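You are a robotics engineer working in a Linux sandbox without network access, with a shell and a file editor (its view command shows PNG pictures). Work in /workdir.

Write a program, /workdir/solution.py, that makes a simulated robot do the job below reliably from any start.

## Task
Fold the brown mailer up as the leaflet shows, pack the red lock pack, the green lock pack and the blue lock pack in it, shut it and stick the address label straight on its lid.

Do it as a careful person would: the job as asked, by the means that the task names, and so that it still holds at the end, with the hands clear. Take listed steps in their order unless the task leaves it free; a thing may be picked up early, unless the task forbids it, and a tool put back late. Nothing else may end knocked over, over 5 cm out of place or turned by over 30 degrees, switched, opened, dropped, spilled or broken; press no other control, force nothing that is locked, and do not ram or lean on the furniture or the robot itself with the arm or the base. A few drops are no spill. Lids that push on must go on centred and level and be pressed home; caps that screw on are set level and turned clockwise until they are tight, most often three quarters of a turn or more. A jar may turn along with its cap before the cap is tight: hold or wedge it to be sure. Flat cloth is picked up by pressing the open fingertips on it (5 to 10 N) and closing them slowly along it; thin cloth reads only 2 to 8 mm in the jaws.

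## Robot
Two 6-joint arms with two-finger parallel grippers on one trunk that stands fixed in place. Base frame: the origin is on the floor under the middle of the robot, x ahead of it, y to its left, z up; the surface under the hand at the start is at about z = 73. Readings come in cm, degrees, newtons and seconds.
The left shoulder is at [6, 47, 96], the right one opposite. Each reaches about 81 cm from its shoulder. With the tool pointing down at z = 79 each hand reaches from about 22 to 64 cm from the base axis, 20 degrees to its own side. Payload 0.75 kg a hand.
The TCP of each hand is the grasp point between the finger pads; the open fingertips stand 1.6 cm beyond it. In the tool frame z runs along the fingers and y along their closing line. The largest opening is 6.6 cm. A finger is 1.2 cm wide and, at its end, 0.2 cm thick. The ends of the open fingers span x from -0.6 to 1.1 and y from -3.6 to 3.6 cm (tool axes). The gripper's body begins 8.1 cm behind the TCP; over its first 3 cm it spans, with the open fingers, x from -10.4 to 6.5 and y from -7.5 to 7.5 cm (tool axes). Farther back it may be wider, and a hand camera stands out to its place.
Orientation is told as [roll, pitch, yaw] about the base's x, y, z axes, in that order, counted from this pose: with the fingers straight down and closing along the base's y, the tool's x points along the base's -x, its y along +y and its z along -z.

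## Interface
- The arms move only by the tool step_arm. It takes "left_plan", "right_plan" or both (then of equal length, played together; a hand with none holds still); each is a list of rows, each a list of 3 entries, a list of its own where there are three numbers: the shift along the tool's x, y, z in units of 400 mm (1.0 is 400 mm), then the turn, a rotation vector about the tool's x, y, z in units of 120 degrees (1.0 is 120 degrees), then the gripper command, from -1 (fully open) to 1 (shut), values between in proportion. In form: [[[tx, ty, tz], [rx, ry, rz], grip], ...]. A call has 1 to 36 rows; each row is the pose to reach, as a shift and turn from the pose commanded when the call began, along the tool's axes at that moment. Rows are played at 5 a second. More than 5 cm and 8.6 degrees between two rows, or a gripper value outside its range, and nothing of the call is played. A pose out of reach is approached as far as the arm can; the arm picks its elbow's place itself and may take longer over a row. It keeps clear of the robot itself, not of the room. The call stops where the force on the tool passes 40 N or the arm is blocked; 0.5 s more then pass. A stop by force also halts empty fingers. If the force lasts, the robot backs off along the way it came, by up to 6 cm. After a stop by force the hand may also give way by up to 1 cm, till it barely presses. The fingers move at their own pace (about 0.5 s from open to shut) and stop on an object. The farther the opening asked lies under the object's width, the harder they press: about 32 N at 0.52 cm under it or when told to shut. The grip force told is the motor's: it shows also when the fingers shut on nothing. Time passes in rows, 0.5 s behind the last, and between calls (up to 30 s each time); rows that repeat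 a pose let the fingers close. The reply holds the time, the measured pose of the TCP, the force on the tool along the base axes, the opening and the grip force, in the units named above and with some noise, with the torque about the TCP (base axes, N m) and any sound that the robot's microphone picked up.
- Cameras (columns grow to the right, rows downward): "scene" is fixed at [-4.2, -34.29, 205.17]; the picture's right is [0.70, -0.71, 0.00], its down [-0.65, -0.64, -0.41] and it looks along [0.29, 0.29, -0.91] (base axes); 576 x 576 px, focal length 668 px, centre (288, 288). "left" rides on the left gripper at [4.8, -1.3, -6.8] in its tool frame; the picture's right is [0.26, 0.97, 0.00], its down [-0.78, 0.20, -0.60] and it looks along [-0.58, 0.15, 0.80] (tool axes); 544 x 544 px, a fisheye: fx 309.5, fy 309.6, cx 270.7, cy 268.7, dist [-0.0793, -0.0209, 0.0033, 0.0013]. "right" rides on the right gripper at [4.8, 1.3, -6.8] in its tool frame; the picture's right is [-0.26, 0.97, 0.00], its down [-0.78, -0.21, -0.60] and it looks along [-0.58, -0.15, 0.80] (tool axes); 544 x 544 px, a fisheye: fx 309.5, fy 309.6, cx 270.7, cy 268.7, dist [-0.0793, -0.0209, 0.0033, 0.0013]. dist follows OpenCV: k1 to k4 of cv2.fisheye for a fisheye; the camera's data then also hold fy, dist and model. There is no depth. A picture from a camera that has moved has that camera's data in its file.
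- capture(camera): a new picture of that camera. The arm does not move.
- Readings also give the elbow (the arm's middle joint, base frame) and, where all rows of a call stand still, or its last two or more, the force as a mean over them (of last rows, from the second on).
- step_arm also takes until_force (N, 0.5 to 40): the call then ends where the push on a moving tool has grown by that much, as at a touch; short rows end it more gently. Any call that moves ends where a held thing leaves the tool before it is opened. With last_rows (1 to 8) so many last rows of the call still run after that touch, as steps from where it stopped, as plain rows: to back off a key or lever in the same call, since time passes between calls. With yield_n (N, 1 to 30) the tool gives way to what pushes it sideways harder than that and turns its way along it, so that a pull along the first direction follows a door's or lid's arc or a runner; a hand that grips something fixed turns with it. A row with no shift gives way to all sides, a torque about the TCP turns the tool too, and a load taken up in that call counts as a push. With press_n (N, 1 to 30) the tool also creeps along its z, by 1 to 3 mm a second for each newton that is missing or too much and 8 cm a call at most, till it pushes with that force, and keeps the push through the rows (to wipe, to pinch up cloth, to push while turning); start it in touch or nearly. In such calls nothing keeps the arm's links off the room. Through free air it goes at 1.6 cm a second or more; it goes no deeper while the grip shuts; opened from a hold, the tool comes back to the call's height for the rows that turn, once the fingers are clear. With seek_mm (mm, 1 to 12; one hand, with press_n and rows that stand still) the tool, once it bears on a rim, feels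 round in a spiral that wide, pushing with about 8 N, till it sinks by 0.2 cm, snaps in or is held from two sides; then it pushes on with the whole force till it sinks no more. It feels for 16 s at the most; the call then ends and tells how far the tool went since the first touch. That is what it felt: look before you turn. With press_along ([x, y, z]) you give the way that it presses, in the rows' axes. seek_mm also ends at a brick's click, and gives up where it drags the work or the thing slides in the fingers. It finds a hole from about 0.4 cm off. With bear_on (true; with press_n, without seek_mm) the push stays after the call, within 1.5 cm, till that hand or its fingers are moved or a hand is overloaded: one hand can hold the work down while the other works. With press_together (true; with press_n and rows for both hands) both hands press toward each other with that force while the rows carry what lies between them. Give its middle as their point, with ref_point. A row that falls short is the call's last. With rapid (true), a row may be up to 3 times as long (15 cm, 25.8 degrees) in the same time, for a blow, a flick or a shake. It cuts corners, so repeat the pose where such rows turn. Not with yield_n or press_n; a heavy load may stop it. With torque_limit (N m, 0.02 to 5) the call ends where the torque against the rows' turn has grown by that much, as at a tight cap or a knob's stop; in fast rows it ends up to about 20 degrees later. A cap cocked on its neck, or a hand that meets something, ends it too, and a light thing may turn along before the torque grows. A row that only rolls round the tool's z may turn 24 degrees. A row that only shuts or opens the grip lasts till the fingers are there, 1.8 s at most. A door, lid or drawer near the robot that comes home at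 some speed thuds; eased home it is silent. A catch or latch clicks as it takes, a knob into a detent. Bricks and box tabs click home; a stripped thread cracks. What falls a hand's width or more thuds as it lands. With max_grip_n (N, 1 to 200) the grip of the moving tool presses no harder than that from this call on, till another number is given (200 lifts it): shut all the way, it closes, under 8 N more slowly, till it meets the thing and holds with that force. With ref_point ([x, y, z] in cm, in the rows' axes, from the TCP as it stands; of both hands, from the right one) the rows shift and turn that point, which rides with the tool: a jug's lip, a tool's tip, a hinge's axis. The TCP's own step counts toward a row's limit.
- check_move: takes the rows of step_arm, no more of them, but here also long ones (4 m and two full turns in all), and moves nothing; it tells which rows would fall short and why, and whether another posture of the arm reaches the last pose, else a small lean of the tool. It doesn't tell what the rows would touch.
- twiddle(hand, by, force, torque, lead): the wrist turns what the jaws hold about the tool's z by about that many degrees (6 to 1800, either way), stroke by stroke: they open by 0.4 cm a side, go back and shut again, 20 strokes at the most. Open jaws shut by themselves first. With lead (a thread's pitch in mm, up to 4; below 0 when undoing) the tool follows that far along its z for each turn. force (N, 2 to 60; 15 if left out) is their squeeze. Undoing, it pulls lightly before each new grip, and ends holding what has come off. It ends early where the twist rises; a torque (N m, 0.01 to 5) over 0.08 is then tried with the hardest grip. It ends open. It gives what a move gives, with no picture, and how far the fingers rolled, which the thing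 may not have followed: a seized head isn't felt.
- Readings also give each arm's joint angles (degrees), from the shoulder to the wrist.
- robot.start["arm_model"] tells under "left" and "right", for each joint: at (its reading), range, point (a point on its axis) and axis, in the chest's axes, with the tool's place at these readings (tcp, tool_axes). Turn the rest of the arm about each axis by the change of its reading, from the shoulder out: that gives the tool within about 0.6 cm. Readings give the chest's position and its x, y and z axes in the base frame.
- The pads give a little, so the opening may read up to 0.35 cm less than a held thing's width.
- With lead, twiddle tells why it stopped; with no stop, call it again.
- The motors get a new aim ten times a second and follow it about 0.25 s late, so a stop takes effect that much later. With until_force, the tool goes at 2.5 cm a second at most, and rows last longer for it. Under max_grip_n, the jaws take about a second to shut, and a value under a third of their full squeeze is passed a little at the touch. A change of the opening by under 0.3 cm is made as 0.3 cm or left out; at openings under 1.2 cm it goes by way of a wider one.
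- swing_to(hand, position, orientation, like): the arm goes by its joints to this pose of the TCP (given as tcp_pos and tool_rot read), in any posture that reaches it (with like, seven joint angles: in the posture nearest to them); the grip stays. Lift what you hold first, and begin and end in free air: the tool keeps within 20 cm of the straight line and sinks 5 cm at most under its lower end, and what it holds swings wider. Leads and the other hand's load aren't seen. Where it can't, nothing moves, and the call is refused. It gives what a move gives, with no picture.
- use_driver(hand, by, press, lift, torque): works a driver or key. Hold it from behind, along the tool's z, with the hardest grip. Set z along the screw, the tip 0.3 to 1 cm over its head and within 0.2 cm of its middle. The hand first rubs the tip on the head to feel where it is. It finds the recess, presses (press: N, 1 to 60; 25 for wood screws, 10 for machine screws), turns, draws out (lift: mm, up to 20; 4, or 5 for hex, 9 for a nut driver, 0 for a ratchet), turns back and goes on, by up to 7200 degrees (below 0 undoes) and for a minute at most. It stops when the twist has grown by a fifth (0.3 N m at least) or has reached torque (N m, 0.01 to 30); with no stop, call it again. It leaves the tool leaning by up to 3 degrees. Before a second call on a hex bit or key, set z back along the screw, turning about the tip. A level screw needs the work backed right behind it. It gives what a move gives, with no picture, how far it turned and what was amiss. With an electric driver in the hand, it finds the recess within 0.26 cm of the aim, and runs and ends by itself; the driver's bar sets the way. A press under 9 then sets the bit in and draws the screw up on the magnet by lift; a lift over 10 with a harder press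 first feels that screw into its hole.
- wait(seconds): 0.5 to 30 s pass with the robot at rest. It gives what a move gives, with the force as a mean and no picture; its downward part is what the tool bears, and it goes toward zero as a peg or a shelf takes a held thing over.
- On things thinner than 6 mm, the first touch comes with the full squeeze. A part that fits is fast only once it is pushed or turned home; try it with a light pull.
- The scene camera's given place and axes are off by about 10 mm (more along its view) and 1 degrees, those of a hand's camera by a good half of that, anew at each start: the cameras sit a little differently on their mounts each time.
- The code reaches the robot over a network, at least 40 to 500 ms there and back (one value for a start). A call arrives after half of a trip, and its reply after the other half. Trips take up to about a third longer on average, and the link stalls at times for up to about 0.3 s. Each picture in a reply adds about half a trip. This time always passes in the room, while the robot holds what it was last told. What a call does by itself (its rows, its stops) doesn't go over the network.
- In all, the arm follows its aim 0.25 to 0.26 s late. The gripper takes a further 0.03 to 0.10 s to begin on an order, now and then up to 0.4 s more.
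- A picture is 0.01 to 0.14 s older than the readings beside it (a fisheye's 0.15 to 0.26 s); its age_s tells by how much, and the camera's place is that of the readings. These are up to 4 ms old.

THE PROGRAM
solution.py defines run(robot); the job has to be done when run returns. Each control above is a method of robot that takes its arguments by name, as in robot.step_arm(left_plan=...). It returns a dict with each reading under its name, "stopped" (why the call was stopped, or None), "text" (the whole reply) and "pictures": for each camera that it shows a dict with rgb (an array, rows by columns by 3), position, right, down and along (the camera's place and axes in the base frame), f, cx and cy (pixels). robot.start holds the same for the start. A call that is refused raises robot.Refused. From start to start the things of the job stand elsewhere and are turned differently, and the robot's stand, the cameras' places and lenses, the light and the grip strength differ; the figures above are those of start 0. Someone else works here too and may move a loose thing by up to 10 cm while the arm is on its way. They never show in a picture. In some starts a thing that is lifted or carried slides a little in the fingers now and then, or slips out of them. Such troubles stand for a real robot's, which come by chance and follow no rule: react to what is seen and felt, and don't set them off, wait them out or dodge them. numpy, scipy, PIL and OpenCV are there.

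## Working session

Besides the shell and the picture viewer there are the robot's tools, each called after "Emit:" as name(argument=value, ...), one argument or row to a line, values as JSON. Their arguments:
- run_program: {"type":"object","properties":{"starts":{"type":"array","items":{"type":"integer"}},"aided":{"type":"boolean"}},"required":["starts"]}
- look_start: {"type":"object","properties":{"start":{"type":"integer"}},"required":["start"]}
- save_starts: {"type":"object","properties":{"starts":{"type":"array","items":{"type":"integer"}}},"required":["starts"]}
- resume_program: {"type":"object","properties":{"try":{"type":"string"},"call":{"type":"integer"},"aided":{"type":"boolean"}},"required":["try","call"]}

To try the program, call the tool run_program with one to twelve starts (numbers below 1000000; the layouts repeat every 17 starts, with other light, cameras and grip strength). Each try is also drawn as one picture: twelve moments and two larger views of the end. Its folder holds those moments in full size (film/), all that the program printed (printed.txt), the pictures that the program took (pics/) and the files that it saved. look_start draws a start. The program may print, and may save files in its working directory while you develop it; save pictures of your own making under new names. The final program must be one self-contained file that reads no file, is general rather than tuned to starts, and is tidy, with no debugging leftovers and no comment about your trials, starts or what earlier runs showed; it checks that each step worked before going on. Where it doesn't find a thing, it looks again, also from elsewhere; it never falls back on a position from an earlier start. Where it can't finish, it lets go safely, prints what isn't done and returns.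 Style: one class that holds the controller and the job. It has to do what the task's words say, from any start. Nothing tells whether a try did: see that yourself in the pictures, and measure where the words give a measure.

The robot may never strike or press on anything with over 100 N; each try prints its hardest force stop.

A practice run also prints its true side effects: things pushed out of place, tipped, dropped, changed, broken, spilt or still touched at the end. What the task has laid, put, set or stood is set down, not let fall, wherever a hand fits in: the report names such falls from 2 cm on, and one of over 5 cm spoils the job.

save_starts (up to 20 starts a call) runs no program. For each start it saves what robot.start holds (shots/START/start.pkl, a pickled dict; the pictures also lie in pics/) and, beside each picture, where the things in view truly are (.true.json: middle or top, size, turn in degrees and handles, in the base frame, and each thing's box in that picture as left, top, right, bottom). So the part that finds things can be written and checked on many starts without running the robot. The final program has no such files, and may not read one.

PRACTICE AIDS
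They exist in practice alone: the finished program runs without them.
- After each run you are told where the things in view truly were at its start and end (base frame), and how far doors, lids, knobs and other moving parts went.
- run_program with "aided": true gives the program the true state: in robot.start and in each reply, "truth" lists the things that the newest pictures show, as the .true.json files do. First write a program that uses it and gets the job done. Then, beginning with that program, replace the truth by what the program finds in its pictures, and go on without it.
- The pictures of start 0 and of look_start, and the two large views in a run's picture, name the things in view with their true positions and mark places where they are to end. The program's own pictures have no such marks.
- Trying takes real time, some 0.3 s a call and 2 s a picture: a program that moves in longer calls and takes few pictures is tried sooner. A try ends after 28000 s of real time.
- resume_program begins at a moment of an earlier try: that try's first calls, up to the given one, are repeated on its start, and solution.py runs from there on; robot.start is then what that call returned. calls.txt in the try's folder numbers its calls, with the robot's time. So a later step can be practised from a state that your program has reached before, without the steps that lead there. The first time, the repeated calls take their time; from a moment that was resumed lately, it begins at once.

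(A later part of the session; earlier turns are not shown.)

```bash
cd /workdir && cat src/20_vision.py src/25_things.py
```

```text
    # ------------------------------------------------------------------ pictures

    @staticmethod
    def camera_pose(shot):
        axes = np.stack([shot['right'], shot['down'], shot['along']], 1)
        return frame(Rotation.from_matrix(axes).as_matrix(), shot['position'])

    def picture(self, hand):
        return self.develop(hand, self.robot.capture(camera=hand)['pictures'][hand])

    def develop(self, hand, shot):
        """A view: the picture, its camera's true pose, its colours and what the hands may hide."""
        joints = self.joints(hand, self.camera_pose(shot) @ inverse(self.mount[hand]))
        view = dict(hand=hand, joints=joints, lens=np.array(shot['dist']), rgb=shot['rgb'],
                    focus=np.array([shot['f'], shot['fy']]), centre=np.array([shot['cx'], shot['cy']]))
        self.place_camera(view)
        smooth = np.log(gaussian_filter(shot['rgb'].astype(np.float32), (0.8, 0.8, 0)) + 4)
        view['light'] = smooth.mean(-1)
        view['hidden'] = self.hidden_by_hands(view)
        tint = np.stack([smooth[..., 0] - smooth[..., 2], smooth[..., 0] - smooth[..., 1]], -1)
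        if hand not in self.grey:
            self.grey[hand] = self.table_tint(view, tint)
        warm, red = np.moveaxis(tint - self.grey[hand], -1, 0)
        view['warm'], view['red'] = warm, red
        view['card'] = (np.clip((warm - 0.08) / 0.24, 0, 1) * np.clip((0.62 * warm + 0.14 - red) / 0.08, 0, 1)
                        * np.clip((view['light'] - 2.9) / 0.3, 0, 1))
        return view

    def place_camera(self, view):
        hand = view['hand']
        view['pose'] = self.forward(hand, view['joints'] + self.offset[hand]) @ self.mount[hand] @ self.mount_error[hand]

    def table_tint(self, view, tint):
        """The colour cast of this camera, from the greyer part of what lies on the table."""
        spots = np.array([[x, y, TABLE] for x in range(20, 60) for y in range(-30, 30)])
        pixels = self.project(view, spots)
        clear = (self.sample(view['hidden'], pixels, 1) < 0.5) & (self.sample(view['light'], pixels) > 4.2)
        tints = np.stack([self.sample(tint[..., k], pixels[clear]) for k in range(2)], 1)
        return np.median(tints[tints[:, 0] < np.percentile(tints[:, 0], 10) + 0.15], axis=0)

    @staticmethod
    def project(view, points, pose=None):
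        seen = carry(inverse(view['pose'] if pose is None else pose), points)
        radius = np.hypot(seen[..., 0], seen[..., 1]) + 1e-9
        angle = np.arctan2(radius, seen[..., 2])
        near = np.minimum(angle, 1.3)
        bent = near * np.polyval(np.r_[view['lens'][::-1], 1], near * near) + angle - near
        return view['centre'] + view['focus'] * seen[..., :2] * (bent / radius)[..., None]

    @staticmethod
    def rays(view, pixels):
        """Directions in the base frame along which these pixels look."""
        flat = (np.asarray(pixels, float) - view['centre']) / view['focus']
        bent = np.linalg.norm(flat, axis=-1, keepdims=True) + 1e-9
        angles = np.linspace(0, 1.3, 200)
        angle = np.interp(bent, angles * np.polyval(np.r_[view['lens'][::-1], 1], angles ** 2), angles)
        return np.concatenate([flat / bent * np.sin(angle), np.cos(angle)], -1) @ view['pose'][:3, :3].T

    @staticmethod
    def sample(image, pixels, beyond=0.0):
        return map_coordinates(image, [pixels[..., 1], pixels[..., 0]], order=1, cval=beyond)

    @staticmethod
    def hand_blocks(width, body=True):
        """The corners of the convex blocks that make up a hand, in its tool frame."""
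        def block(*levels):
            return np.array([[x, y, z] for xs, ys, z in levels for x in xs for y in ys])

        blocks = []
        for s in (1, -1):
            tip = ((-0.3, 0.8), s * (width / 2 + np.array([0, 0.2])), 1.6)
            root = ((-2.7, 2.7), s * (width / 2 + np.array([0.4, 2.8])), -5.3)
            slide = ((-2.7, 2.7), s * (width / 2 + np.array([-1.0, 3.6])), -7.8)
            blocks += [block(tip, root), block(root, slide)]
        if body:
            blocks += [block(((-2.5, 2), (-7.6, 7.6), -7.8), ((-2.5, 2), (-7.6, 7.6), -10.6)),
                       block(((2, 6.6), (-3, 3), -6.8), ((2, 6.6), (-3, 3), -10.5)),
                       block(((-11.8, -2), (-2.4, 2.4), -9.2), ((-11.8, -2), (-2.4, 2.4), -14.3)),
                       block(((-3.5, 3.5), (-3.5, 3.5), -10.6), ((-3.5, 3.5), (-3.5, 3.5), -24))]
        return blocks

    def hidden_by_hands(self, view):
        """A mask of what the hands or the robot's platform may cover, and of the picture's dark rim."""
        hand, mask = view['hand'], np.zeros(view['rgb'].shape[:2], np.uint8)
        own = view['pose'] @ inverse(self.mount[hand] @ self.mount_error[hand])
        blocks = [carry(own, block) for block in self.hand_blocks(self.now[hand + '_width'], body=False)]
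        blocks += [carry(self.tool(OTHER[hand]), block) for block in self.hand_blocks(self.now[OTHER[hand] + '_width'])]
        blocks += [np.array([[x, y + dy, z] for x in (8, 18) for dy in (0, 10) for z in (77.5, 83.7)])
                   for y in range(-50, 50, 10)]
        shares = np.linspace(0, 1, 7)[:, None, None, None]
        for block in blocks:
            points = (block[:, None] * shares + block[None] * (1 - shares)).reshape(-1, 3)
            ahead = unit(carry(inverse(view['pose']), points))[:, 2] > 0.25
            if ahead.sum() > 2:
                cv2.fillConvexPoly(mask, cv2.convexHull(self.project(view, points[ahead]).astype(np.int32)), 1)
        rows, columns = np.indices(mask.shape)
        mask[np.hypot(columns - view['centre'][0], rows - view['centre'][1]) > 292] = 1
        return cv2.dilate(mask, np.ones((13, 13), np.uint8)).astype(np.float32)

    # ------------------------------------------------------------------ the mailer in pictures

    def prepare_blank(self):
        """A map of which panel lies where on the flat blank, and sample points along all outlines."""
        self.panel_map = np.full((1280, 1280), -1, np.int16)
        rim = []
        for index, (_, _, _, outline) in enumerate(PANELS.values()):
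            outline = np.array(outline, float)
            cv2.fillPoly(self.panel_map, [np.round((outline[:, ::-1] + 32) * 20).astype(np.int32)], index)
            for a, b in zip(outline, np.roll(outline, -1, 0)):
                length = np.linalg.norm(b - a)
                if length > 1.2:
                    rim += [[index, *(a + (b - a) * share / length), CARD / 2, *(b - a) / length, 0]
                            for share in np.linspace(0.4, length - 0.4, int(length / 0.55))]
        rim = np.array(rim)
        self.rings = [np.array([[*np.add(a, np.subtract(b, a) * share), CARD / 2] for a, b in zip(outline, outline[1:] + outline[:1])
                                for share in (0, 0.25, 0.5, 0.75)]) for *_, outline in PANELS.values()]
        self.rim_panel, self.rim_point, self.rim_along = rim[:, 0].astype(int), rim[:, 1:4], rim[:, 4:]

    @staticmethod
    def panel_poses(box, fold):
        """For each panel, the pose that takes the flat blank's coordinates to where it is."""
        poses = {'base': box}
        for name, (parent, crease, (x, y), _) in list(PANELS.items())[1:]:
            pivot, cross = np.array([x * crease, y * crease, CARD / 2]), np.array([[0, 0, -x], [0, 0, -y], [x, y, 0]])
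            rotation = np.eye(3) + sin(fold[name]) * cross + (1 - cos(fold[name])) * cross @ cross
            poses[name] = poses[parent] @ frame(rotation, pivot - rotation @ pivot)
        return np.array(list(poses.values()))

    def first_hit(self, poses, eye, directions):
        """For each ray, the index of the nearest panel that it meets (-1 for none) and how far off that is."""
        hit, depth = np.full(len(directions), -1), np.full(len(directions), np.inf)
        for index, pose in enumerate(poses):
            start, along = (eye - pose[:3, 3]) @ pose[:3, :3], directions @ pose[:3, :3]
            reach = (CARD / 2 - start[2]) / (along[:, 2] + 1e-9)
            cells = np.clip((start[:2] + reach[:, None] * along[:, :2] + 32) * 20 + 0.5, 0, 1279).astype(int)
            met = (self.panel_map[cells[:, 0], cells[:, 1]] == index) & (reach > 0) & (reach < depth)
            hit[met], depth[met] = index, reach[met]
        return hit, depth

    @staticmethod
    def placed(poses, panels, points):
        return np.einsum('nij,nj->ni', poses[panels, :3, :3], points) + poses[panels, :3, 3]

    def contour(self, view, poses):
        """The card's visible edges: panel, point on the blank, pixel, outward normal, and whether free of card behind."""
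        eye, panels = view['pose'][:3, 3], self.rim_panel
        points = self.placed(poses, panels, self.rim_point)
        along = np.einsum('nij,nj->ni', poses[panels, :3, :3], self.rim_along)
        sight = unit(points - eye)
        across = unit(np.cross(along, sight))
        (one, near), (two, far) = (self.first_hit(poses, eye, unit(sight + s * 0.013 * across)) for s in (1, -1))
        flip = one == panels
        across[flip] *= -1
        beyond, gap = np.where(flip, two, one), np.where(flip, far, near) - np.linalg.norm(points - eye, axis=1)
        normals = poses[:, :3, 2]
        flush = (beyond >= 0) & (np.abs((normals[panels] * normals[beyond]).sum(1)) > 0.93) & (np.abs(gap) < 1.0)
        keep = ((one == panels) != (two == panels)) & ~flush & (gap > -0.8)
        flat = self.rim_point + np.sign((normals[panels] * across).sum(1))[:, None] * [0, 0, CARD / 2]
        points = self.placed(poses, panels, flat)
        pixels = self.project(view, points)
        tangent = unit(self.project(view, points + 0.05 * along) - pixels)
        normal = tangent[:, ::-1] * [1, -1]
        normal *= np.sign(((self.project(view, points + 0.05 * across) - pixels) * normal).sum(1))[:, None]
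        keep &= self.sample(view['hidden'], pixels, 1) < 0.5
        return panels[keep], flat[keep], pixels[keep], normal[keep], beyond[keep] < 0

    def match_edges(self, view, poses, reach):
        """Where the picture shows each predicted edge, searched along its normal."""
        panels, flat, pixels, normal, free = self.contour(view, poses)
        steps = np.arange(-reach - 4, reach + 4.1, 0.5)
        line = pixels[:, None] + steps[:, None] * normal[:, None]
        card, light = self.sample(view['card'], line), self.sample(view['light'], line)
        covered = self.sample(view['hidden'], line, 1) > 0.5
        outline = 0.5 * (card[:, :-16] - card[:, 16:]) * 0.5 + 0.4 * (card[:, 4:-12] - card[:, 12:-4])
        outline += 0.35 * (card[:, 6:-10] - card[:, 10:-6])
        inner = np.minimum(np.abs(light[:, 6:-10] - light[:, 10:-6]) * 4, 1) * np.minimum(card[:, 2:-14], card[:, 14:-2])
        score = np.where(free[:, None], outline, inner) * ~covered[:, 8:-8]
        best = (score * (1 - 0.4 * (steps[8:-8] / reach) ** 2)).argmax(1)
        found = score[np.arange(len(best)), best] > np.where(free, 0.4, 0.25)
        return dict(panels=panels, flat=flat, normal=normal, free=free, found=found,
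                    pixels=pixels + steps[8:-8][best][:, None] * normal)

    def track(self, views, box, fold, loose=None, box_spread=3.0, camera_spread=(0.3, 0.08), reaches=(16, 10, 6, 4, 3)):
        """Fit the box's place, the loose creases (name: spread) and a small error of each camera to the edges.

        Gives the box, the creases, the cameras' poses and the last matches, with how far off each is.
        """
        loose = loose or {}
        spread = np.r_[box_spread * np.array([1, 1, 4]), list(loose.values()),
                       np.tile(np.repeat(camera_spread, 3), len(views))]

        def unpack(x):
            x = x * spread
            angles = {**fold, **{name: fold[name] + change for name, change in zip(loose, x[3:])}}
            errors = x[3 + len(loose):].reshape(-1, 6)
            cameras = [view['pose'] @ frame(turn(e[:3]), e[3:]) for view, e in zip(views, errors)]
            return box @ frame(turn([0, 0, x[2]]), [x[0], x[1], 0]), angles, cameras

        def misses(x):
            place, angles, cameras = unpack(x)
            poses = self.panel_poses(place, angles)
            return np.concatenate([((self.project(view, self.placed(poses, m['panels'], m['flat']), camera)
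                                     - m['pixels']) * m['normal']).sum(1)
                                   for view, camera, m in zip(views, cameras, matches)])

        x = np.zeros(len(spread))
        for reach in reaches:
            place, angles, cameras = unpack(x)
            poses = self.panel_poses(place, angles)
            matches = [self.match_edges({**view, 'pose': camera}, poses, reach) for view, camera in zip(views, cameras)]
            edges = {key: np.concatenate([m[key] for m in matches]) for key in ('panels', 'free', 'found')}
            miss = misses(x)
            slope = np.stack([(misses(x + 1e-3 * step) - miss) * 1e3 for step in np.eye(len(x))], 1)
            scale, step = max(1.0, reach / 4), np.zeros(len(x))
            for _ in range(8):
                weight = edges['found'] * np.where(edges['free'], 1, 0.4) / (1 + ((miss + slope @ step) / scale) ** 2)
                weighted = slope.T * weight / (3 * scale) ** 2
                step = -np.linalg.solve(weighted @ slope + np.eye(len(x)), weighted @ miss + x)
            x = x + step
        edges['miss'] = np.abs(misses(x))
        edges['good'] = edges['found'] & (edges['miss'] < 2)
        return (*unpack(x), edges)

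    def search(self, views, fold, around, span, turns, grain):
        """The place of the box, within a span of a guess, that best covers the brown in the views."""
        poses, probes = self.panel_poses(around, fold), []
        for view in views:
            panels, flat, pixels, normal, free = self.contour({**view, 'hidden': 0 * view['hidden']}, poses)
            take = np.flatnonzero(free)[::max(1, free.sum() // 70)]
            points = self.placed(poses, panels[take], flat[take])
            depth = np.linalg.norm(points - view['pose'][:3, 3], axis=1, keepdims=True)
            outward = unit(self.rays(view, pixels[take] + 2 * normal[take]) - self.rays(view, pixels[take]))
            inside, outside = (carry(inverse(around), points + s * outward * (0.6 * grain + 0.01 * depth)) for s in (-1, 1))
            evidence = np.where(view['hidden'] > 0.5, 0, 2 * view['card'] - 1)
            probes.append((view, gaussian_filter(evidence, 2), inside, outside))
        steps = np.arange(-span, span + 0.01, grain)
        shifts = np.array([[x, y, 0] for x in steps for y in steps])
        best, most = around, -np.inf
        for yaw in turns:
            turned, score = around @ frame(turn([0, 0, yaw])), 0
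            for view, evidence, inside, outside in probes:
                card, clear = (self.sample(evidence, self.project(view, carry(turned, points) + shifts[:, None]))
                               for points in (inside, outside))
                score = score + (card + np.minimum(card, -clear)).sum(1)
            if score.max() > most:
                best, most = frame(None, shifts[score.argmax()]) @ turned, score.max()
        return best

    def cover(self, views, box, fold):
        """How many more brown pixels than others the mailer would cover in these views."""
        points = [carry(pose, ring) for pose, ring in zip(self.panel_poses(box, fold), self.rings)]
        ends, total = np.cumsum([len(ring) for ring in self.rings])[:-1], 0.0
        for view in views:
            mask = np.zeros(view['card'].shape, np.uint8)
            for ring in np.split(np.round(self.project(view, np.concatenate(points)) * 4).astype(np.int32), ends):
                cv2.fillPoly(mask, [ring], 1, shift=2)
            total += ((2 * view['card'] - 1) * (1 - view['hidden']))[mask > 0].sum()
        return total

    def scan(self, views, box, fold, name, span):
        """The angle of a crease, within a span of the expected one, that suits the views best."""
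        moving = [NAMES.index(name)]
        for index, (parent, *_) in enumerate(PANELS.values()):
            moving += [index] * (parent in [NAMES[other] for other in moving])

        def score(angle):
            angles = {**fold, name: angle}
            matches = [self.match_edges(view, self.panel_poses(box, angles), 3) for view in views]
            edges = sum((m['found'][np.isin(m['panels'], moving)] - 0.45).sum() for m in matches)
            return self.cover(views, box, angles) + 60 * edges - 4 * abs(angle - fold[name])

        return max([fold[name], *(angle for angle in range(-55, 126, 5) if abs(angle - fold[name]) <= span)], key=score)

    # ------------------------------------------------------------------ calibration

    def calibrate(self):
        """Find the flat blank, and from views of it the joints' offsets and the cameras' seats."""
        stations = (([33, 17, 92], [0, 10, 0]), ([31, 14, 85], [0, 0, -45]), ([32, 13, 85], [32, 0, 0]),
                    ([33, 17, 85], [25, 0, 90]), ([31, 18, 85], [0, 0, 75]))
        views = []
        for point, angles in stations:
            self.move(**{hand: self.tip(hand, np.subtract(point, TABLE * UP), angles, OPEN, place=FLOOR)
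                         for hand in SIDE}, pace=4.0, rest=2)
            views += [self.picture(hand) for hand in SIDE]
        if not self.adjust(views):
            raise Failed('the flat mailer was not found')
        return views

    def see_fingertips(self, views):
        """The pixels of the open fingers' outermost corners, which stay dark in all views of one hand."""
        light = np.max([view['light'] for view in views], 0)
        expected, found = self.project(views[0], TIPS, self.mount[views[0]['hand']]), []
        for pixel, other in zip(expected, expected[::-1]):
            x, y = np.round(pixel).astype(int) - 40
            patch = light[y:y + 90, x:x + 80]
            parts = cv2.connectedComponents((patch < np.percentile(patch, [4, 70]).mean()).astype(np.uint8))[1]
            finger = np.argwhere(parts == np.bincount(parts[-1], minlength=2)[1:].argmax() + 1)[:, ::-1] + [x, y]
            reach = finger @ [0.6 * np.sign(other[0] - pixel[0]), -1]
            found.append(finger[reach > reach.max() - 1].mean(0) if len(finger) else pixel)
        return np.array(found)

    def sight_blank(self, view, span):
        """The camera's pose in the box frame, from a view of the flat blank; None if its edges don't fit."""
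        start = self.search([view], self.fold, self.box, span, np.arange(-3, 3.1) * span, span / 4)
        _, _, (camera,), edges = self.track([view], start, self.fold, box_spread=1e-3, camera_spread=(span, span / 3),
                                            reaches=(24, 20, 14, 9, 6, 4, 3))
        return inverse(start) @ camera if edges['good'].sum() > max(40, 0.4 * len(edges['good'])) else None

    def adjust(self, views):
        """Fit the joints' offsets, the cameras' seats and the blank's place to these views; whether they agree."""
        own = {hand: [view for view in views if view['hand'] == hand] for hand in SIDE}
        tips = {hand: self.see_fingertips(own[hand]) for hand in SIDE}
        spread = np.tile([1.2, 1.2, 1.5, 2.5, 2.5, 2.5, 0.6, 0.6, 0.6, 0.4, 0.4, 0.7], 2)

        def misses(x):
            self.box, found = on_table(*x[:3]), []
            for hand, values in zip(SIDE, x[3:].reshape(2, 12)):
                self.offset[hand], self.mount_error[hand] = values[:6], frame(turn(values[6:9]), values[9:])
                found += [*(self.project(own[hand][0], TIPS, self.mount[hand] @ self.mount_error[hand]) - tips[hand]).ravel() / 2]
            for view in views:
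                self.place_camera(view)
            for view, seen in sightings:
                error = view['pose'] @ inverse(self.box @ seen)
                below = np.r_[view['pose'][:2, 3] + 6 * view['pose'][:2, 2], TABLE]
                found += [*(carry(error, below) - below) / 0.1, *turn_of(error[:3, :3]) / 0.4]
            return np.r_[x[3:] / spread, found]

        sightings = []
        x = least_squares(misses, np.zeros(27)).x
        misses(x)
        box = self.search(views[:2], self.fold, on_table(28, 0, 5), 18, range(-48, 49, 6), 2.0)
        x[:3] = *box[:2, 3], heading(box)
        for span in (3, 1.5):
            misses(x)
            sightings = [(view, seen) for view in views for seen in [self.sight_blank(view, span)] if seen is not None]
            for loss in ('linear', 'soft_l1'):
                x = least_squares(misses, x, loss=loss, f_scale=1.5).x
        errors = np.linalg.norm(misses(x)[32:].reshape(-1, 6), axis=1)
        say('   calibrated',misses(x)[24:32].round(1),errors.round(1),self.offset,{h:m[:3,3] for h,m in self.mount_error.items()})
        return all(sum(view['hand'] == hand and error < 5 for (view, _), error in zip(sightings, errors)) >= 4
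                   for hand in SIDE)

    # ------------------------------------------------------------------ packs and label in pictures

    @staticmethod
    def patches(view, colour):
        """The pixels of each patch that has a pack's colour; the thin rim round its print shows that only faintly."""
        warm, red = view['warm'], view['red']
        strength = np.minimum(*{'red': (red / 0.7, warm / 0.7), 'green': (-red / 0.4, (warm - red) / 0.1),
                                'blue': (-warm / 0.55, (red - warm) / 0.25)}[colour])
        strength = strength * (view['hidden'] < 0.5) * (view['light'] > 2.6)
        strong, faint = strength > 1, (strength > 0.4) & (view['light'] > 4.0)
        faint &= ~binary_dilation(strong, iterations=3)
        count, parts = cv2.connectedComponents(binary_dilation(strong | faint, iterations=3).astype(np.uint8))
        return [np.argwhere((parts == part) & (strong | faint))[:, ::-1]
                for part in np.flatnonzero(np.bincount(parts[strong], minlength=count) > 60)]

    def on_level(self, view, pixels, height):
        """The points that these pixels show, if they lie this high over the table."""
        eye, rays = view['pose'][:3, 3], self.rays(view, pixels)
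        return eye + rays * ((TABLE + height - eye[2]) / np.minimum(rays[..., 2:], -1e-3))

    def see_pack(self, view, colour, level=None):
        """A pack's pose from its outline and how well that is seen, or None; it may lie on another pack."""
        others, sights = [pack for name, pack in self.packs.items() if name != colour], []
        for pixels in self.patches(view, colour):
            x, y, _ = self.on_level(view, pixels, PACK[2]).mean(0)
            tops = [pack[2, 3] + PACK[2] - TABLE for pack in others if np.hypot(*pack[:2, 3] - [x, y]) < 8]
            if 14 < x < 72 and -28 < y < 44:
                for height in [0.0, *tops] if level is None else [level]:
                    pose, score = self.fit_pack(view, pixels, height)
                    gaps = [pack[:3, 3] - pose[:3, 3] for pack in others]
                    clash = any(abs(gap[2]) < 1 and np.hypot(*gap[:2]) < 4.2 for gap in gaps)
                    borne = height < 1 or any(gap[2] < -1 and np.hypot(*gap[:2]) < 3.5 for gap in gaps)
                    sights.append((pose, score * (1 if borne and not clash else 0.5)))
        return max((sight for sight in sights if sight[1] > 0), key=lambda sight: sight[1], default=None)

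    def fit_pack(self, view, pixels, level):
        """The pack that fits a patch best, and a score that is 0 unless its outline and its white print show."""
        def filled(points):
            hull = cv2.convexHull(np.round(points * 8).astype(np.int32))
            return cv2.fillConvexPoly(np.zeros(view['hidden'].shape, np.uint8), hull, 1, shift=3)

        def pose(x):
            return frame(turn([0, 0, x[2]]), [x[0], x[1], TABLE + level])

        def outline(x):
            return self.project(view, carry(pose(x), corners(PACK)))

        seen, clear = filled(pixels), view['hidden'] < 0.5
        rim = np.argwhere(seen > cv2.erode(seen, np.ones((3, 3), np.uint8)))[::2, ::-1]
        free = self.sample(cv2.dilate(view['hidden'], np.ones((7, 7), np.uint8)), rim) < 0.5
        middle = self.on_level(view, rim, level + 1.5).mean(0)

        def misses(x):
            miss = outside(outline(x), rim)
            return np.r_[np.where(free, miss, np.maximum(miss, 0)), 0.3 * (x[:2] - middle[:2])]

        x = min((least_squares(misses, [*middle[:2], yaw], loss='soft_l1', x_scale=[1, 1, 15], max_nfev=20)
                 for yaw in (0, 60, 120)), key=lambda fit: fit.cost).x
        model, top = filled(outline(x)), filled(outline(x)[1::2]) & clear
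        overlap = (seen & model)[clear].sum() / max(1, (seen | model)[clear].sum())
        shown = model[clear].sum() / max(1, model.sum())
        white = np.hypot(view['warm'] + 0.1, view['red'] + 0.04) < 0.3
        white &= view['light'] > np.median(self.sample(view['light'], pixels)) + 0.3
        printed = (white & top).sum() > 0.12 * top.sum()
        return pose(x), (overlap > 0.78 and shown > 0.6 and printed) * (overlap * shown) ** 3 * np.sqrt(seen.sum())

    def see_packs(self, views, colours=COLOURS):
        """Note the best sighting of each pack in these views; gives the colours that were seen."""
        seen = []
        for colour in colours:
            sights = [sight for sight in (self.see_pack(view, colour) for view in views) if sight]
            if sights:
                self.packs[colour] = max(sights, key=lambda sight: sight[1])[0]
                seen.append(colour)
        return seen

    def spot_label(self, view):
        """Roughly where a view shows the white label on the dark top of its feeder, or None."""
        xs, ys = np.arange(10, 70, 0.25), np.arange(-62, -12, 0.25)
        grid = np.stack(np.meshgrid(xs, ys, TABLE + FEEDER[2], indexing='ij'), -1)[:, :, 0]
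        pixels = self.project(view, grid)
        light = np.where(self.sample(view['hidden'], pixels, 1) > 0.5, np.nan, self.sample(view['light'], pixels))
        light = light.astype(np.float32)
        sides = [[(x, s * 2.6, x, s * 4.2) for x in np.linspace(-1, 4, 6)] for s in (1, -1)]
        sides += [[(4.0, y, x, y) for y in (-2.2, 0, 2.2) for x in (5.5, 8)],
                  [(x, y, 5.5, y) for x in (-4.1, -1.5) for y in (-2.6, 0, 2.6)]]
        best, most = None, 0.45
        for yaw in range(-75, 76, 5):
            def at(x, y):
                a, b = np.round(4 * turn([0, 0, yaw])[:2, :2] @ [x, y]).astype(int) + 40
                return light[a:a + len(xs) - 80, b:b + len(ys) - 80]

            score = np.min([np.mean([np.minimum(at(*p[:2]) - at(*p[2:]), 1.5) for p in side], 0) for side in sides], 0)
            score = gaussian_filter(np.nan_to_num(score), 1)
            if score.max() > most:
                a, b = np.unravel_index(score.argmax(), score.shape)
                best, most = frame(turn([0, 0, yaw]), grid[a + 40, b + 40]), score.max()
        return best

    def fit_label(self, view, pose, spread):
        """Fit the label's pose to its edges (spread: how unsure its turn and shift are); None if they don't show."""
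        ends = LABEL / 2 * [[1, 1, 0], [-1, 1, 0], [-1, -1, 0], [1, -1, 0], [1, 1, 0]]
        rim = np.concatenate([np.linspace(a, b, 17)[1:-1] for a, b in zip(ends, ends[1:])])
        outward = np.repeat([[0, 1, 0], [-1, 0, 0], [0, -1, 0], [1, 0, 0]], 15, 0)
        unprinted = cv2.morphologyEx(view['light'], cv2.MORPH_CLOSE, np.ones((9, 9), np.uint8))
        white = np.where(view['hidden'] > 0.5, np.nan, unprinted - 0.7 * view['card'])

        def moved(x):
            return pose @ frame(turn(x[:3] * spread[:3]), x[3:] * spread[3:])

        def contrast(x):
            points = carry(moved(x), rim + np.array([-0.8, -0.35, 0.35])[:, None, None] * outward)
            deep, inner, outer = self.sample(white, self.project(view, points), np.nan)
            return np.nansum(np.clip(np.minimum(deep, inner) - outer, -0.3, 0.3))

        def misses(x):
            miss = ((self.project(view, carry(moved(x), rim)) - edge) * normal).sum(1)
            return np.r_[miss * found / scale, x]

        spread, shifts = np.array(spread, float), np.linspace(-2, 2, 13)
        x = max((np.array([0, 0, yaw, a, b, 0]) for yaw in np.linspace(-2, 2, 7) for a in shifts for b in shifts), key=contrast)
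        for reach in (12, 8, 5, 3):
            pixels, ahead, beside = (self.project(view, carry(moved(x), rim + 0.1 * step))
                                     for step in (0, np.cross(UP, outward), outward))
            normal = unit(ahead - pixels)[:, ::-1] * [1, -1]
            normal *= np.sign(((beside - pixels) * normal).sum(1))[:, None]
            steps = np.arange(-reach - 3, reach + 3.1, 0.5)
            line = self.sample(white, pixels[:, None] + steps[:, None] * normal[:, None], np.nan)
            drop = np.nan_to_num(np.minimum(line[:, :-12] - line[:, 12:], line[:, 3:-9] - line[:, 9:-3]))
            drop *= line[:, :-12] > np.percentile(np.nan_to_num(line[:, 0]), 75) - 0.45
            best = (drop * (1 - 0.4 * (steps[6:-6] / reach) ** 2)).argmax(1)
            edge, found = pixels + steps[6:-6][best][:, None] * normal, drop[np.arange(len(rim)), best] > 0.08
            scale = max(1.0, reach / 4)
            x = least_squares(misses, x, loss='cauchy').x
        good = (found & (np.abs(misses(x)[:-6]) < 1.5)).reshape(4, 15).sum(1)
        return moved(x) if good.sum() >= 22 and min(good[0], good[2], max(good[1], good[3])) >= 4 else None
```

```bash
cd /workdir && cat src/60_shut.py src/70_label.py; cat exp/all.py mk.sh sum.sh; ls exp lib
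```

```text
    # ------------------------------------------------------------------ shutting

    def lid_touch(self, hand, lid, y, ahead, width, finger, press=0):
        """The waypoint with the jaws astride the lid, a fingertip being this far ahead of the card's middle."""
        place = self.box @ frame(turn([0, -lid, 0]), [5.9, 0, 6.3 + CARD / 2])
        return self.tip(hand, [-ahead, y, 6.5], [60, 0, 90], width, finger, place, -press * UP)

    def take_lid(self):
        """Pinch the lid beside its left wing, set it upright and press the box on the table by it."""
        def at(lid, y, width, press=0):
            return self.lid_touch('left', lid, y, 0.4 * width / 6, width, 0, press)

        for _ in range(3):
            lid = self.fold['lid'] + self.fold['back'] - 90
            self.go(left=[at(lid, y, 6) for y in (19, 15.5)])
            self.move(left=at(lid, 6.5, 6), pace=2.0)
            self.move(left=[at(lid, 6.5, width) for width in (3, 1.5, 0.7, 0)], touching=True, rest=3)
            self.peek('right',tag='pinched')
            if self.now['left_width'] > 0.1:
                self.move(left=[at(share * lid, 6.5, 0, press) for share, press in ((1, 3), (0.5, 6), (0, 10))],
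                          pace=0.4, touching=True, rest=1)
                self.fold.update(back=90, lid=0)
                self.peek('right',tag='upright'); self.where('left')
                return
            self.move(left=[at(lid, y, 6) for y in (6.5, 6.5, 19)], touching=True)
            self.park()
            self.look({'lid': 30})
        raise Failed('the lid could not be taken hold of')

    def crease_tuck(self):
        """Push the tuck flap forward with the flank of the right hand's shut fingers, then down."""
        def at(x, z, push=0):
            return self.tip('right', [x, -1, z], [15, -38, 0], force=[-push, 0, 0])

        for ahead in (0, 1.0, 1.6):
            arc = [at(x - ahead, z, push) for x, z, push in ((1.5, 20.5, 3), (1.0, 19.3, 3), (0.8, 18, 3), (1.0, 16.6, 2), (1.6, 15.8, 0))]
            self.move(right=[self.tip('right', [12, 16, 28], [15, -38, 0]), at(13, 28), at(13, 20.6)])
            self.move(right=[at(6, 20.6, 3)] + arc, pace=1.0, touching=True, rest=5)
            self.peek('left'); self.where('right')
            folded = apart(self.tool('right'), self.aimed('right'))[0] < 1.4
            self.move(right=[at(0.9, 18), at(1.0, 21), at(1.2, 25), self.tip('right', [3, 17, 24], [40, 0, 45])], touching=True)
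            self.park('right')
            if folded:
                self.fold['tuck'] = 60
                return
        raise Failed('the tuck flap could not be folded')

    def wing_touch(self, hand, angle, reach=4.3):
        """The waypoint with the near fingertip on the outside of a wing and the far one behind the lid."""
        ahead = reach * sin(angle)
        width = np.interp(angle, [110, 135], [OPEN, ahead + 0.5])
        return self.lid_touch(hand, 0, 8.2 + reach * cos(angle), ahead, width, 1)

    def fold_wing(self, hand):
        """Push a wing round, pinch it on the lid and press the box on the table by it."""
        name = f'{hand} wing'
        for _ in range(3):
            start = self.fold[name] - 35
            self.move(**{hand: [self.wing_touch(hand, start, reach) for reach in (9, 4.6)]})
            arc = [self.wing_touch(hand, angle, np.interp(angle, [60, 100], [4.6, 4.3])) for angle in np.linspace(start + 15, 110, 11)]
            self.move(**{hand: arc[:5]}, pace=0.8, touching=True)
            self.peek(hand)
            self.move(**{hand: arc[5:]}, pace=0.8, touching=True)
            self.peek(hand)
            self.move(**{hand: [self.wing_touch(hand, angle) for angle in (122, 135, 150, 165)]}, pace=0.6, touching=True, rest=2)
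            if apart(self.tool(hand), self.aimed(hand))[0] < 1.2:
                self.move(**{hand: self.lid_touch(hand, 0, 4.2, 0, 0, 0)}, pace=0.4, touching=True, rest=3)
                self.peek(hand); self.where(hand)
                if 0.5 < self.now[hand + '_width'] < 1.3:
                    self.move(**{hand: self.lid_touch(hand, 0, 4.2, 0, 0, 0, 10)}, touching=True)
                    self.fold[name] = 100
                    return
            self.move(**{hand: [self.lid_touch(hand, 0, y, 0, OPEN, 0) for y in (7, 19)]}, pace=1.0, touching=True)
            self.park(hand)
            self.look({name: 100, 'lid': 4})
        raise Failed(f'the {name} could not be folded')

    def leave_wing(self, hand):
        way = ((165, 4.3), (135, 4.3), (110, 4.3), (80, 4.5), (50, 7), (25, 12))
        return [self.lid_touch(hand, 0, 4.2, 0, 0, 0)] + [self.wing_touch(hand, angle, reach) for angle, reach in way]

    def lid_push(self, lid, gap=0.1, press=0.0):
        """The right hand's waypoint with its shut fingertips on the outside of the lid."""
        point = self.spot('lid', [21.4, 0, -gap], lid=lid)
        return self.tip('right', point, [18, np.interp(lid, [30, 70], [10, 0]), 0], force=-press * UP)

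    def hinge_hold(self, lid, off=0.0, press=0.0):
        """The left hand's waypoint with one fingertip behind the back wall and the other on the lid."""
        low, high = np.array([6.35, 0, 5.0]), self.spot('lid', [17.3, 0, -0.2], lid=lid)
        line = low - high
        place = self.box @ frame(turn([0, np.degrees(np.arctan2(-line[2], line[0])), 0]), (low + high) / 2)
        return self.tip('left', [0, 0.9 * off, off], [42, 0, 90], min(OPEN, np.linalg.norm(line) - 0.2), place=place,
                        force=-press * UP)

    def tuck_push(self, lid, tuck, over, push=2.5, back=0.0):
        """The right hand's waypoint with its fingers' flank on the tuck flap, their tips this far over its edge."""
        x, _, z = self.spot('tuck', [29.35 - max(0, over), 0, 0], lid=lid, tuck=tuck)
        ahead = np.interp(lid + tuck, [100, 155, 190], [6, 2, -20])
        return self.tip('right', [x - back - 0.55 + 0.2 * min(0, over), 0, z + min(0, over) + 0.55 * sin(ahead)],
                        [14, ahead, 0], force=[push, 0, 0])

    def lower_lid(self):
        """Press the lid down, first by its tuck flap, which stays outside; it springs back halfway."""
        def at(lid, gap=0.2, tuck=self.fold['tuck'] + 12):
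            point = self.spot('tuck', [26.8, 0, -gap], lid=lid, tuck=tuck)
            return self.tip('right', point, [20, np.interp(lid, [0, 60], [6, -4]), 0])

        start, tuck = self.fold['lid'], self.fold['tuck']
        above = at(start, 2.5, tuck)
        self.move(right=[(frame(None, [0, -15, 3]) @ above[0], *above[1:]), above])
        self.move(right=[at(angle) for angle in np.linspace(start, 62, 8)], pace=1.2, touching=True, rest=1)
        self.peek('scene'); self.where('right')
        self.move(right=[at(40, 1.0, tuck), at(15, 2.5, tuck), self.lid_push(15, 2)], touching=True)
        self.move(right=[self.lid_push(angle) for angle in np.linspace(25, 87, 7)], pace=1.2, touching=True, rest=10)
        self.peek('scene'); self.where('right')
        self.move(right=[self.lid_push(angle) for angle in (70, 50, 25)], touching=True)
        self.fold['lid'] = 50

    def tuck_in(self):
        """Bend the tuck flap in by its edge, slide up on its face and take it down behind the front wall.

        Gives whether the lid was felt to go home.
        """
        tuck, lid = self.fold['tuck'], self.fold['lid']
        pose, width, force = self.tuck_push(lid, tuck, -1.5, 0, 2.0)
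        self.go(left=[self.hinge_hold(lid, off) for off in (5, 1.5)], right=[(frame(None, z * UP) @ pose, width, force) for z in (9, 0)])
        self.move(left=self.hinge_hold(lid), pace=1.0, rest=1)
        self.where('left',1); self.where('left',-1)
        self.move(right=[self.tuck_push(lid, angle, -1.5, np.interp(angle, [tuck, 90], [1, 2.5])) for angle in np.linspace(tuck, 104, 7)],
                  pace=0.6, touching=True)
        self.where('right'); self.peek('scene')
        self.move(left=self.hinge_hold(lid, 0, 3), right=self.tuck_push(lid, 107, 1.5), pace=0.5, touching=True)
        self.where('right'); self.peek('scene')
        for angle in (lid + 3, 60, 68):
            self.move(left=self.hinge_hold(angle, 0, 3), right=self.tuck_push(angle, 125, 1.7), pace=0.4, touching=True)
            self.where('right', tag=str(angle)); self.where('left',1); self.peek('scene')
        self.move(left=self.hinge_hold(73, 0, 5), right=self.shifted('right', [-2.5, 0, 1]), pace=0.5, touching=True)
        self.peek('scene')
        self.move(right=[self.shifted('right', 6 * UP), self.lid_push(68, 1.5)], touching=True)
        self.move(left=self.hinge_hold(73, 5), right=self.lid_push(80), touching=True)
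        self.move(right=[self.lid_push(90, press=press) for press in (3, 12)], pace=0.6, touching=True, rest=8)
        self.where('right'); self.peek('scene')
        if self.tip_at('right')[2] > 7.0:
            self.move(right=self.lid_push(90, press=22), touching=True, rest=8)
        home = 5.7 < self.tip_at('right')[2] < 7.0
        self.unhold('right', (0, 0, 9))
        self.fold.update(lid=91, tuck=89)
        return home

    # ------------------------------------------------------------------ the label

    def slide_shut_box(self, goal):
        """Slide the shut mailer under two fingertips."""
        def at(share, height=0.0, press=0.0):
            pose, width, force = self.tip('left', [0, 0, 6.6 + height], [22, 0, 90], OPEN, place=between(self.box, goal, share))
            return pose, width, press * (0.35 * unit(goal[:3, 3] - self.box[:3, 3]) * (share > 0) - UP)

        self.move(left=[at(0, 5), at(0, 1)])
        self.move(left=[at(0), at(0, 0, 9)] + [at(share, 0, 9) for share in (0.05, 0.5, 1)], pace=1.0, touching=True)
        self.box = goal
        self.unhold('left')

    def find_label(self):
        """Look over the right of the table till the label is seen on its feeder."""
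        for point, angles in (([36, 32, 22], [0, 10, 0]), ([29, 38, 22], [0, 5, 0]), ([46, 33, 22], [0, 15, 0]),
                              ([38, 44, 24], [0, 10, 0]), ([40, 22, 24], [-10, 10, 0])):
            self.move(right=self.tip('right', point, angles, OPEN, place=FLOOR), pace=4.0, rest=2)
            view = self.picture('right')
            rough = self.spot_label(view)
            self.label = None if rough is None else self.fit_label(view, rough, [0, 0, 5, 1, 1, 0.1])
            if self.label is not None:
                return
        raise Failed('the label was not found')

    def label_pinch(self, place, x, z, tilt, width=0.0):
        """The right hand's waypoint along a label's axis, tilted down, with its lower fingertip here."""
        pose, width, force = self.tip('right', [x, 0, z], [0, tilt - 90, 90], width, 1, place)
        return pose @ self.swing, width, force

    def scoop(self, tilt, swing):
        """The waypoints that put the lower fingertip under the label's free end, and those that turn it up and pinch it."""
        end, aside = np.array([0.25, 0, 1.6]), turn([0, swing, 0])
        self.swing = frame(aside, end - aside @ end)
        z = -min(2 * sin(tilt), OPEN * cos(tilt) - 0.1)
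        x, wide = -4.4 - z * cos(tilt) / sin(tilt), min(OPEN, (0.5 - z) / cos(tilt))
        under = [(x - 5 * cos(tilt) - 0.9, z + 5 * sin(tilt), wide), (-5.3, -0.2, wide), (x - 0.9, z - 0.1, wide), (x, z, wide)]
        pinch = [(x + 0.2, -0.5, 0.75 * wide), (x + 0.5, 0.7, 1.5), (x + 1.0, 1.9, 0.0)]
        return [[self.label_pinch(self.label, x, z, tilt, width) for x, z, width in way] for way in (under, pinch)]

    def choose_scoop(self):
        """The flattest tilt of the hand, and its least swing aside, with which the arm gets at the label."""
        def cost(choice):
            under, pinch = self.scoop(*choice)
            strain = max(self.strain('right', pose, width, 1.0) for pose, width, _ in (under[0], under[2], pinch[2]))
            return strain + (choice[0] - 56) / 25 + abs(choice[1]) / 150

        return min(((tilt, swing) for tilt in range(56, 77, 4) for swing in (0, 12, 24, -12)), key=cost)

    def peel_label(self):
        """Scoop up the label's free end, pinch it and peel it off the feeder."""
        for _ in range(4):
            (tilt, swing), before = self.choose_scoop(), self.label
            say('   tilt',tilt,swing)
            self.go(right=self.scoop(tilt, swing)[0][0], rest=2)
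            self.label = self.fit_label(self.picture('right'), before, [0, 0, 4, 1, 1, 0.3])
            if self.label is None:
                self.find_label()
            elif apart(before, self.label)[0] < 1.5:
                break
        say('   label at',self.label[:3,3],heading(self.label)); lab(self)
        under, pinch = self.scoop(tilt, swing)
        self.go(right=under[:2])
        self.move(right=under[2:], pace=0.6)
        self.where('right'); lab(self)
        self.move(right=pinch, pace=0.35, touching=True, rest=3)
        lab(self)
        self.move(right=[self.label_pinch(self.label, 4.5 - 7.4 * cos(tilt), z, tilt) for z in (7.4 * sin(tilt), 10.5)],
                  pace=1.0, touching=True)

    def label_place(self):
        return self.box @ frame(None, [0, -2.3, 6.5])

    def label_over(self, place, angle, height=0.0):
        """The waypoint that has the label's far end this high over its place, and its near end raised by this angle."""
        return self.label_pinch(place, 4.5 - 7.45 * cos(angle), 7.45 * sin(angle) + height, 30)

    def held_label(self):
        """Show the label to the left hand over the lid; how it sits in the fingers, or None if it is not there."""
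        self.go(right=[self.label_over(self.label_place(), 37, height) for height in (7, 2)])
        meant = self.tool('right') @ inverse(self.swing) @ frame([[0, -1, 0], [0, 0, -1], [1, 0, 0]], [0.25, 0, 1.6])
        meant = meant @ frame(turn([0, 7, 0])) @ frame(None, [2.9, 0, 0])
        for point, angles in (([4, 6, 17], [15, 10, 110]), ([8, 9, 13], [25, 10, 130])):
            self.move(left=self.tip('left', point, angles, OPEN), rest=2)
            seen = self.fit_label(self.picture('left'), meant, [1, 2, 6, 0.9, 0.7, 0.1])
            say('   held',None if seen is None else ((inverse(meant)@seen)[:3,3],turn_of((inverse(meant)@seen)[:3,:3]))); lab(self)
            if seen is not None:
                grip = inverse(meant) @ seen
                return frame(turn([0, 0, heading(grip)]), grip[:3, 3] * [1, 1, 0])
        return None

    def lid_press(self, point, steps):
        """Move the left hand's shut fingertips over a point of the shut lid, through these (height, force)."""
        self.move(left=[self.tip('left', [*point[:2], 6.5 + height], [28, 16, 0], force=-force * UP) for height, force in steps],
                  pace=1.0, touching=True)

    def lay_label(self, grip):
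        """Lay the label's far end on the lid, press it on, and draw the finger out from under the near end."""
        place = self.label_place() @ inverse(grip)
        self.go(right=self.label_over(place, 37, 1.2))
        self.move(right=[self.label_over(place, angle) for angle in (37, 30, 22, 14, 7)], pace=0.6, touching=True)
        lab(self)
        self.move(left=self.tip('left', [3.2, -2.3, 11], [28, 16, 0]))
        self.lid_press((3.2, -2.3), ((1, 0), (0, 0), (0, 8), (0, 8), (0, 0), (1, 0)))
        self.lid_press((1.0, -2.3), ((1, 0), (0, 0), (0, 8), (0, 8)))
        self.move(right=[self.label_pinch(place, x, z, 30, 1.6) for x, z in ((-2.9, 0.8), (-3.6, 0.5), (-5.8, 0.4), (-6, 5))],
                  pace=0.5, touching=True)
        self.unhold('left')
        self.park('left')
        self.park('right')
        lab(self)

    def press_label(self):
        """Press the label on from end to end, and see that it lies straight."""
        def seen():
            self.move(left=self.tip('left', [0, 4, 14], [10, 0, 70], OPEN), rest=2)
            label = self.fit_label(self.picture('left'), self.label_place(), [0, 0, 8, 1.5, 1.5, 0.1])
            if label is None:
                raise Failed('the label is not seen on the lid')
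            return inverse(self.box) @ label

        label = seen()
        for x in (3.4, 1.1, -1.1, -3.4):
            self.lid_press(carry(label, [x, 0, 0]), ((1.5, 0), (0, 0), (0, 8), (0, 8), (0, 8), (0, 0), (1.5, 0)))
        self.rise('left')
        label = seen()
        say('   stuck',label[:3,3],heading(label)); lab(self)
        self.park()
        if abs(heading(label)) > 8:
            raise Failed(f'the label sits {abs(heading(label)):.0f} degrees askew')
def script(j):
    steps=[f for v in j.steps().values() for f in v]; names=[f.__name__ for f in steps]
    try:
        for f in steps[names.index(j.stage)+1 if j.stage in names else 0:]:
            f(); j.mark(f.__name__)
            if f.__name__==STOP: break
    except Failed as e:
        say('FailedError',e); j.peek('scene','left','right'); j.withdraw()
    j.peek('scene','left','right')
STOP=None
#!/bin/bash
# mk.sh exp.py : build a practice solution from src/ and an experiment script
cd /workdir; cat src/[0-8]*.py > lib/job.py
if [ -n "$1" ]; then { cat lib/job.py; echo; echo "import sys; sys.path.insert(0,'/workdir/lib')"; echo "from dev import launch, say, short"; cat exp/common.py "$1"; echo "UNTIL=$(( $(date +%s) + ${2:-50}*60 ))"; echo "def run(robot): launch(MailerJob,globals(),robot,script)"; } > solution.py; python3 -m py_compile solution.py; fi
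#!/bin/bash
# sum.sh N : short account of all tries of run N
for d in /workdir/runs/$(printf %03d $1)_*; do echo "#### $(basename $d)"; grep -E '^==|^   !|Error|^end|side |held|stuck|  in |poor' $d/out.txt | sed 's/(the readings.*//; s/; the commanded.*//; s/the force on the tool passed its limit//; s/approached as far as the arm can: //; s/np.float64//g; s/array//g' | cut -c1-150 | awk '/^==/{printf "%s@%s ",$2,substr($3,2); last=$4" "$5; nl=1; next}{if(nl)print last; nl=0; print}'; done
exp:
all.py
common.py
e1.py
e10.py
e11.py
e12.py
e13.py
e14.py
e15.py
e16.py
e17.py
e18.py
e19.py
e2.py
e20.py
e21.py
e22.py
e23.py
e24.py
e25.py
e26.py
e27.py
e28.py
e29.py
e3.py
e30.py
e31.py
e32.py
e33.py
e34.py
e35.py
e36.py
e37.py
e38.py
e39.py
e4.py
e40.py
e41.py
e42.py
e43.py
e44.py
e45.py
e46.py
e47.py
e48.py
e5.py
e6.py
e7.py
e8.py
e9.py
side.py

lib:
__pycache__
base.py
cam.py
chk.py
dev.py
dry.py
ed.py
fit0.py
job.py
view.py
```

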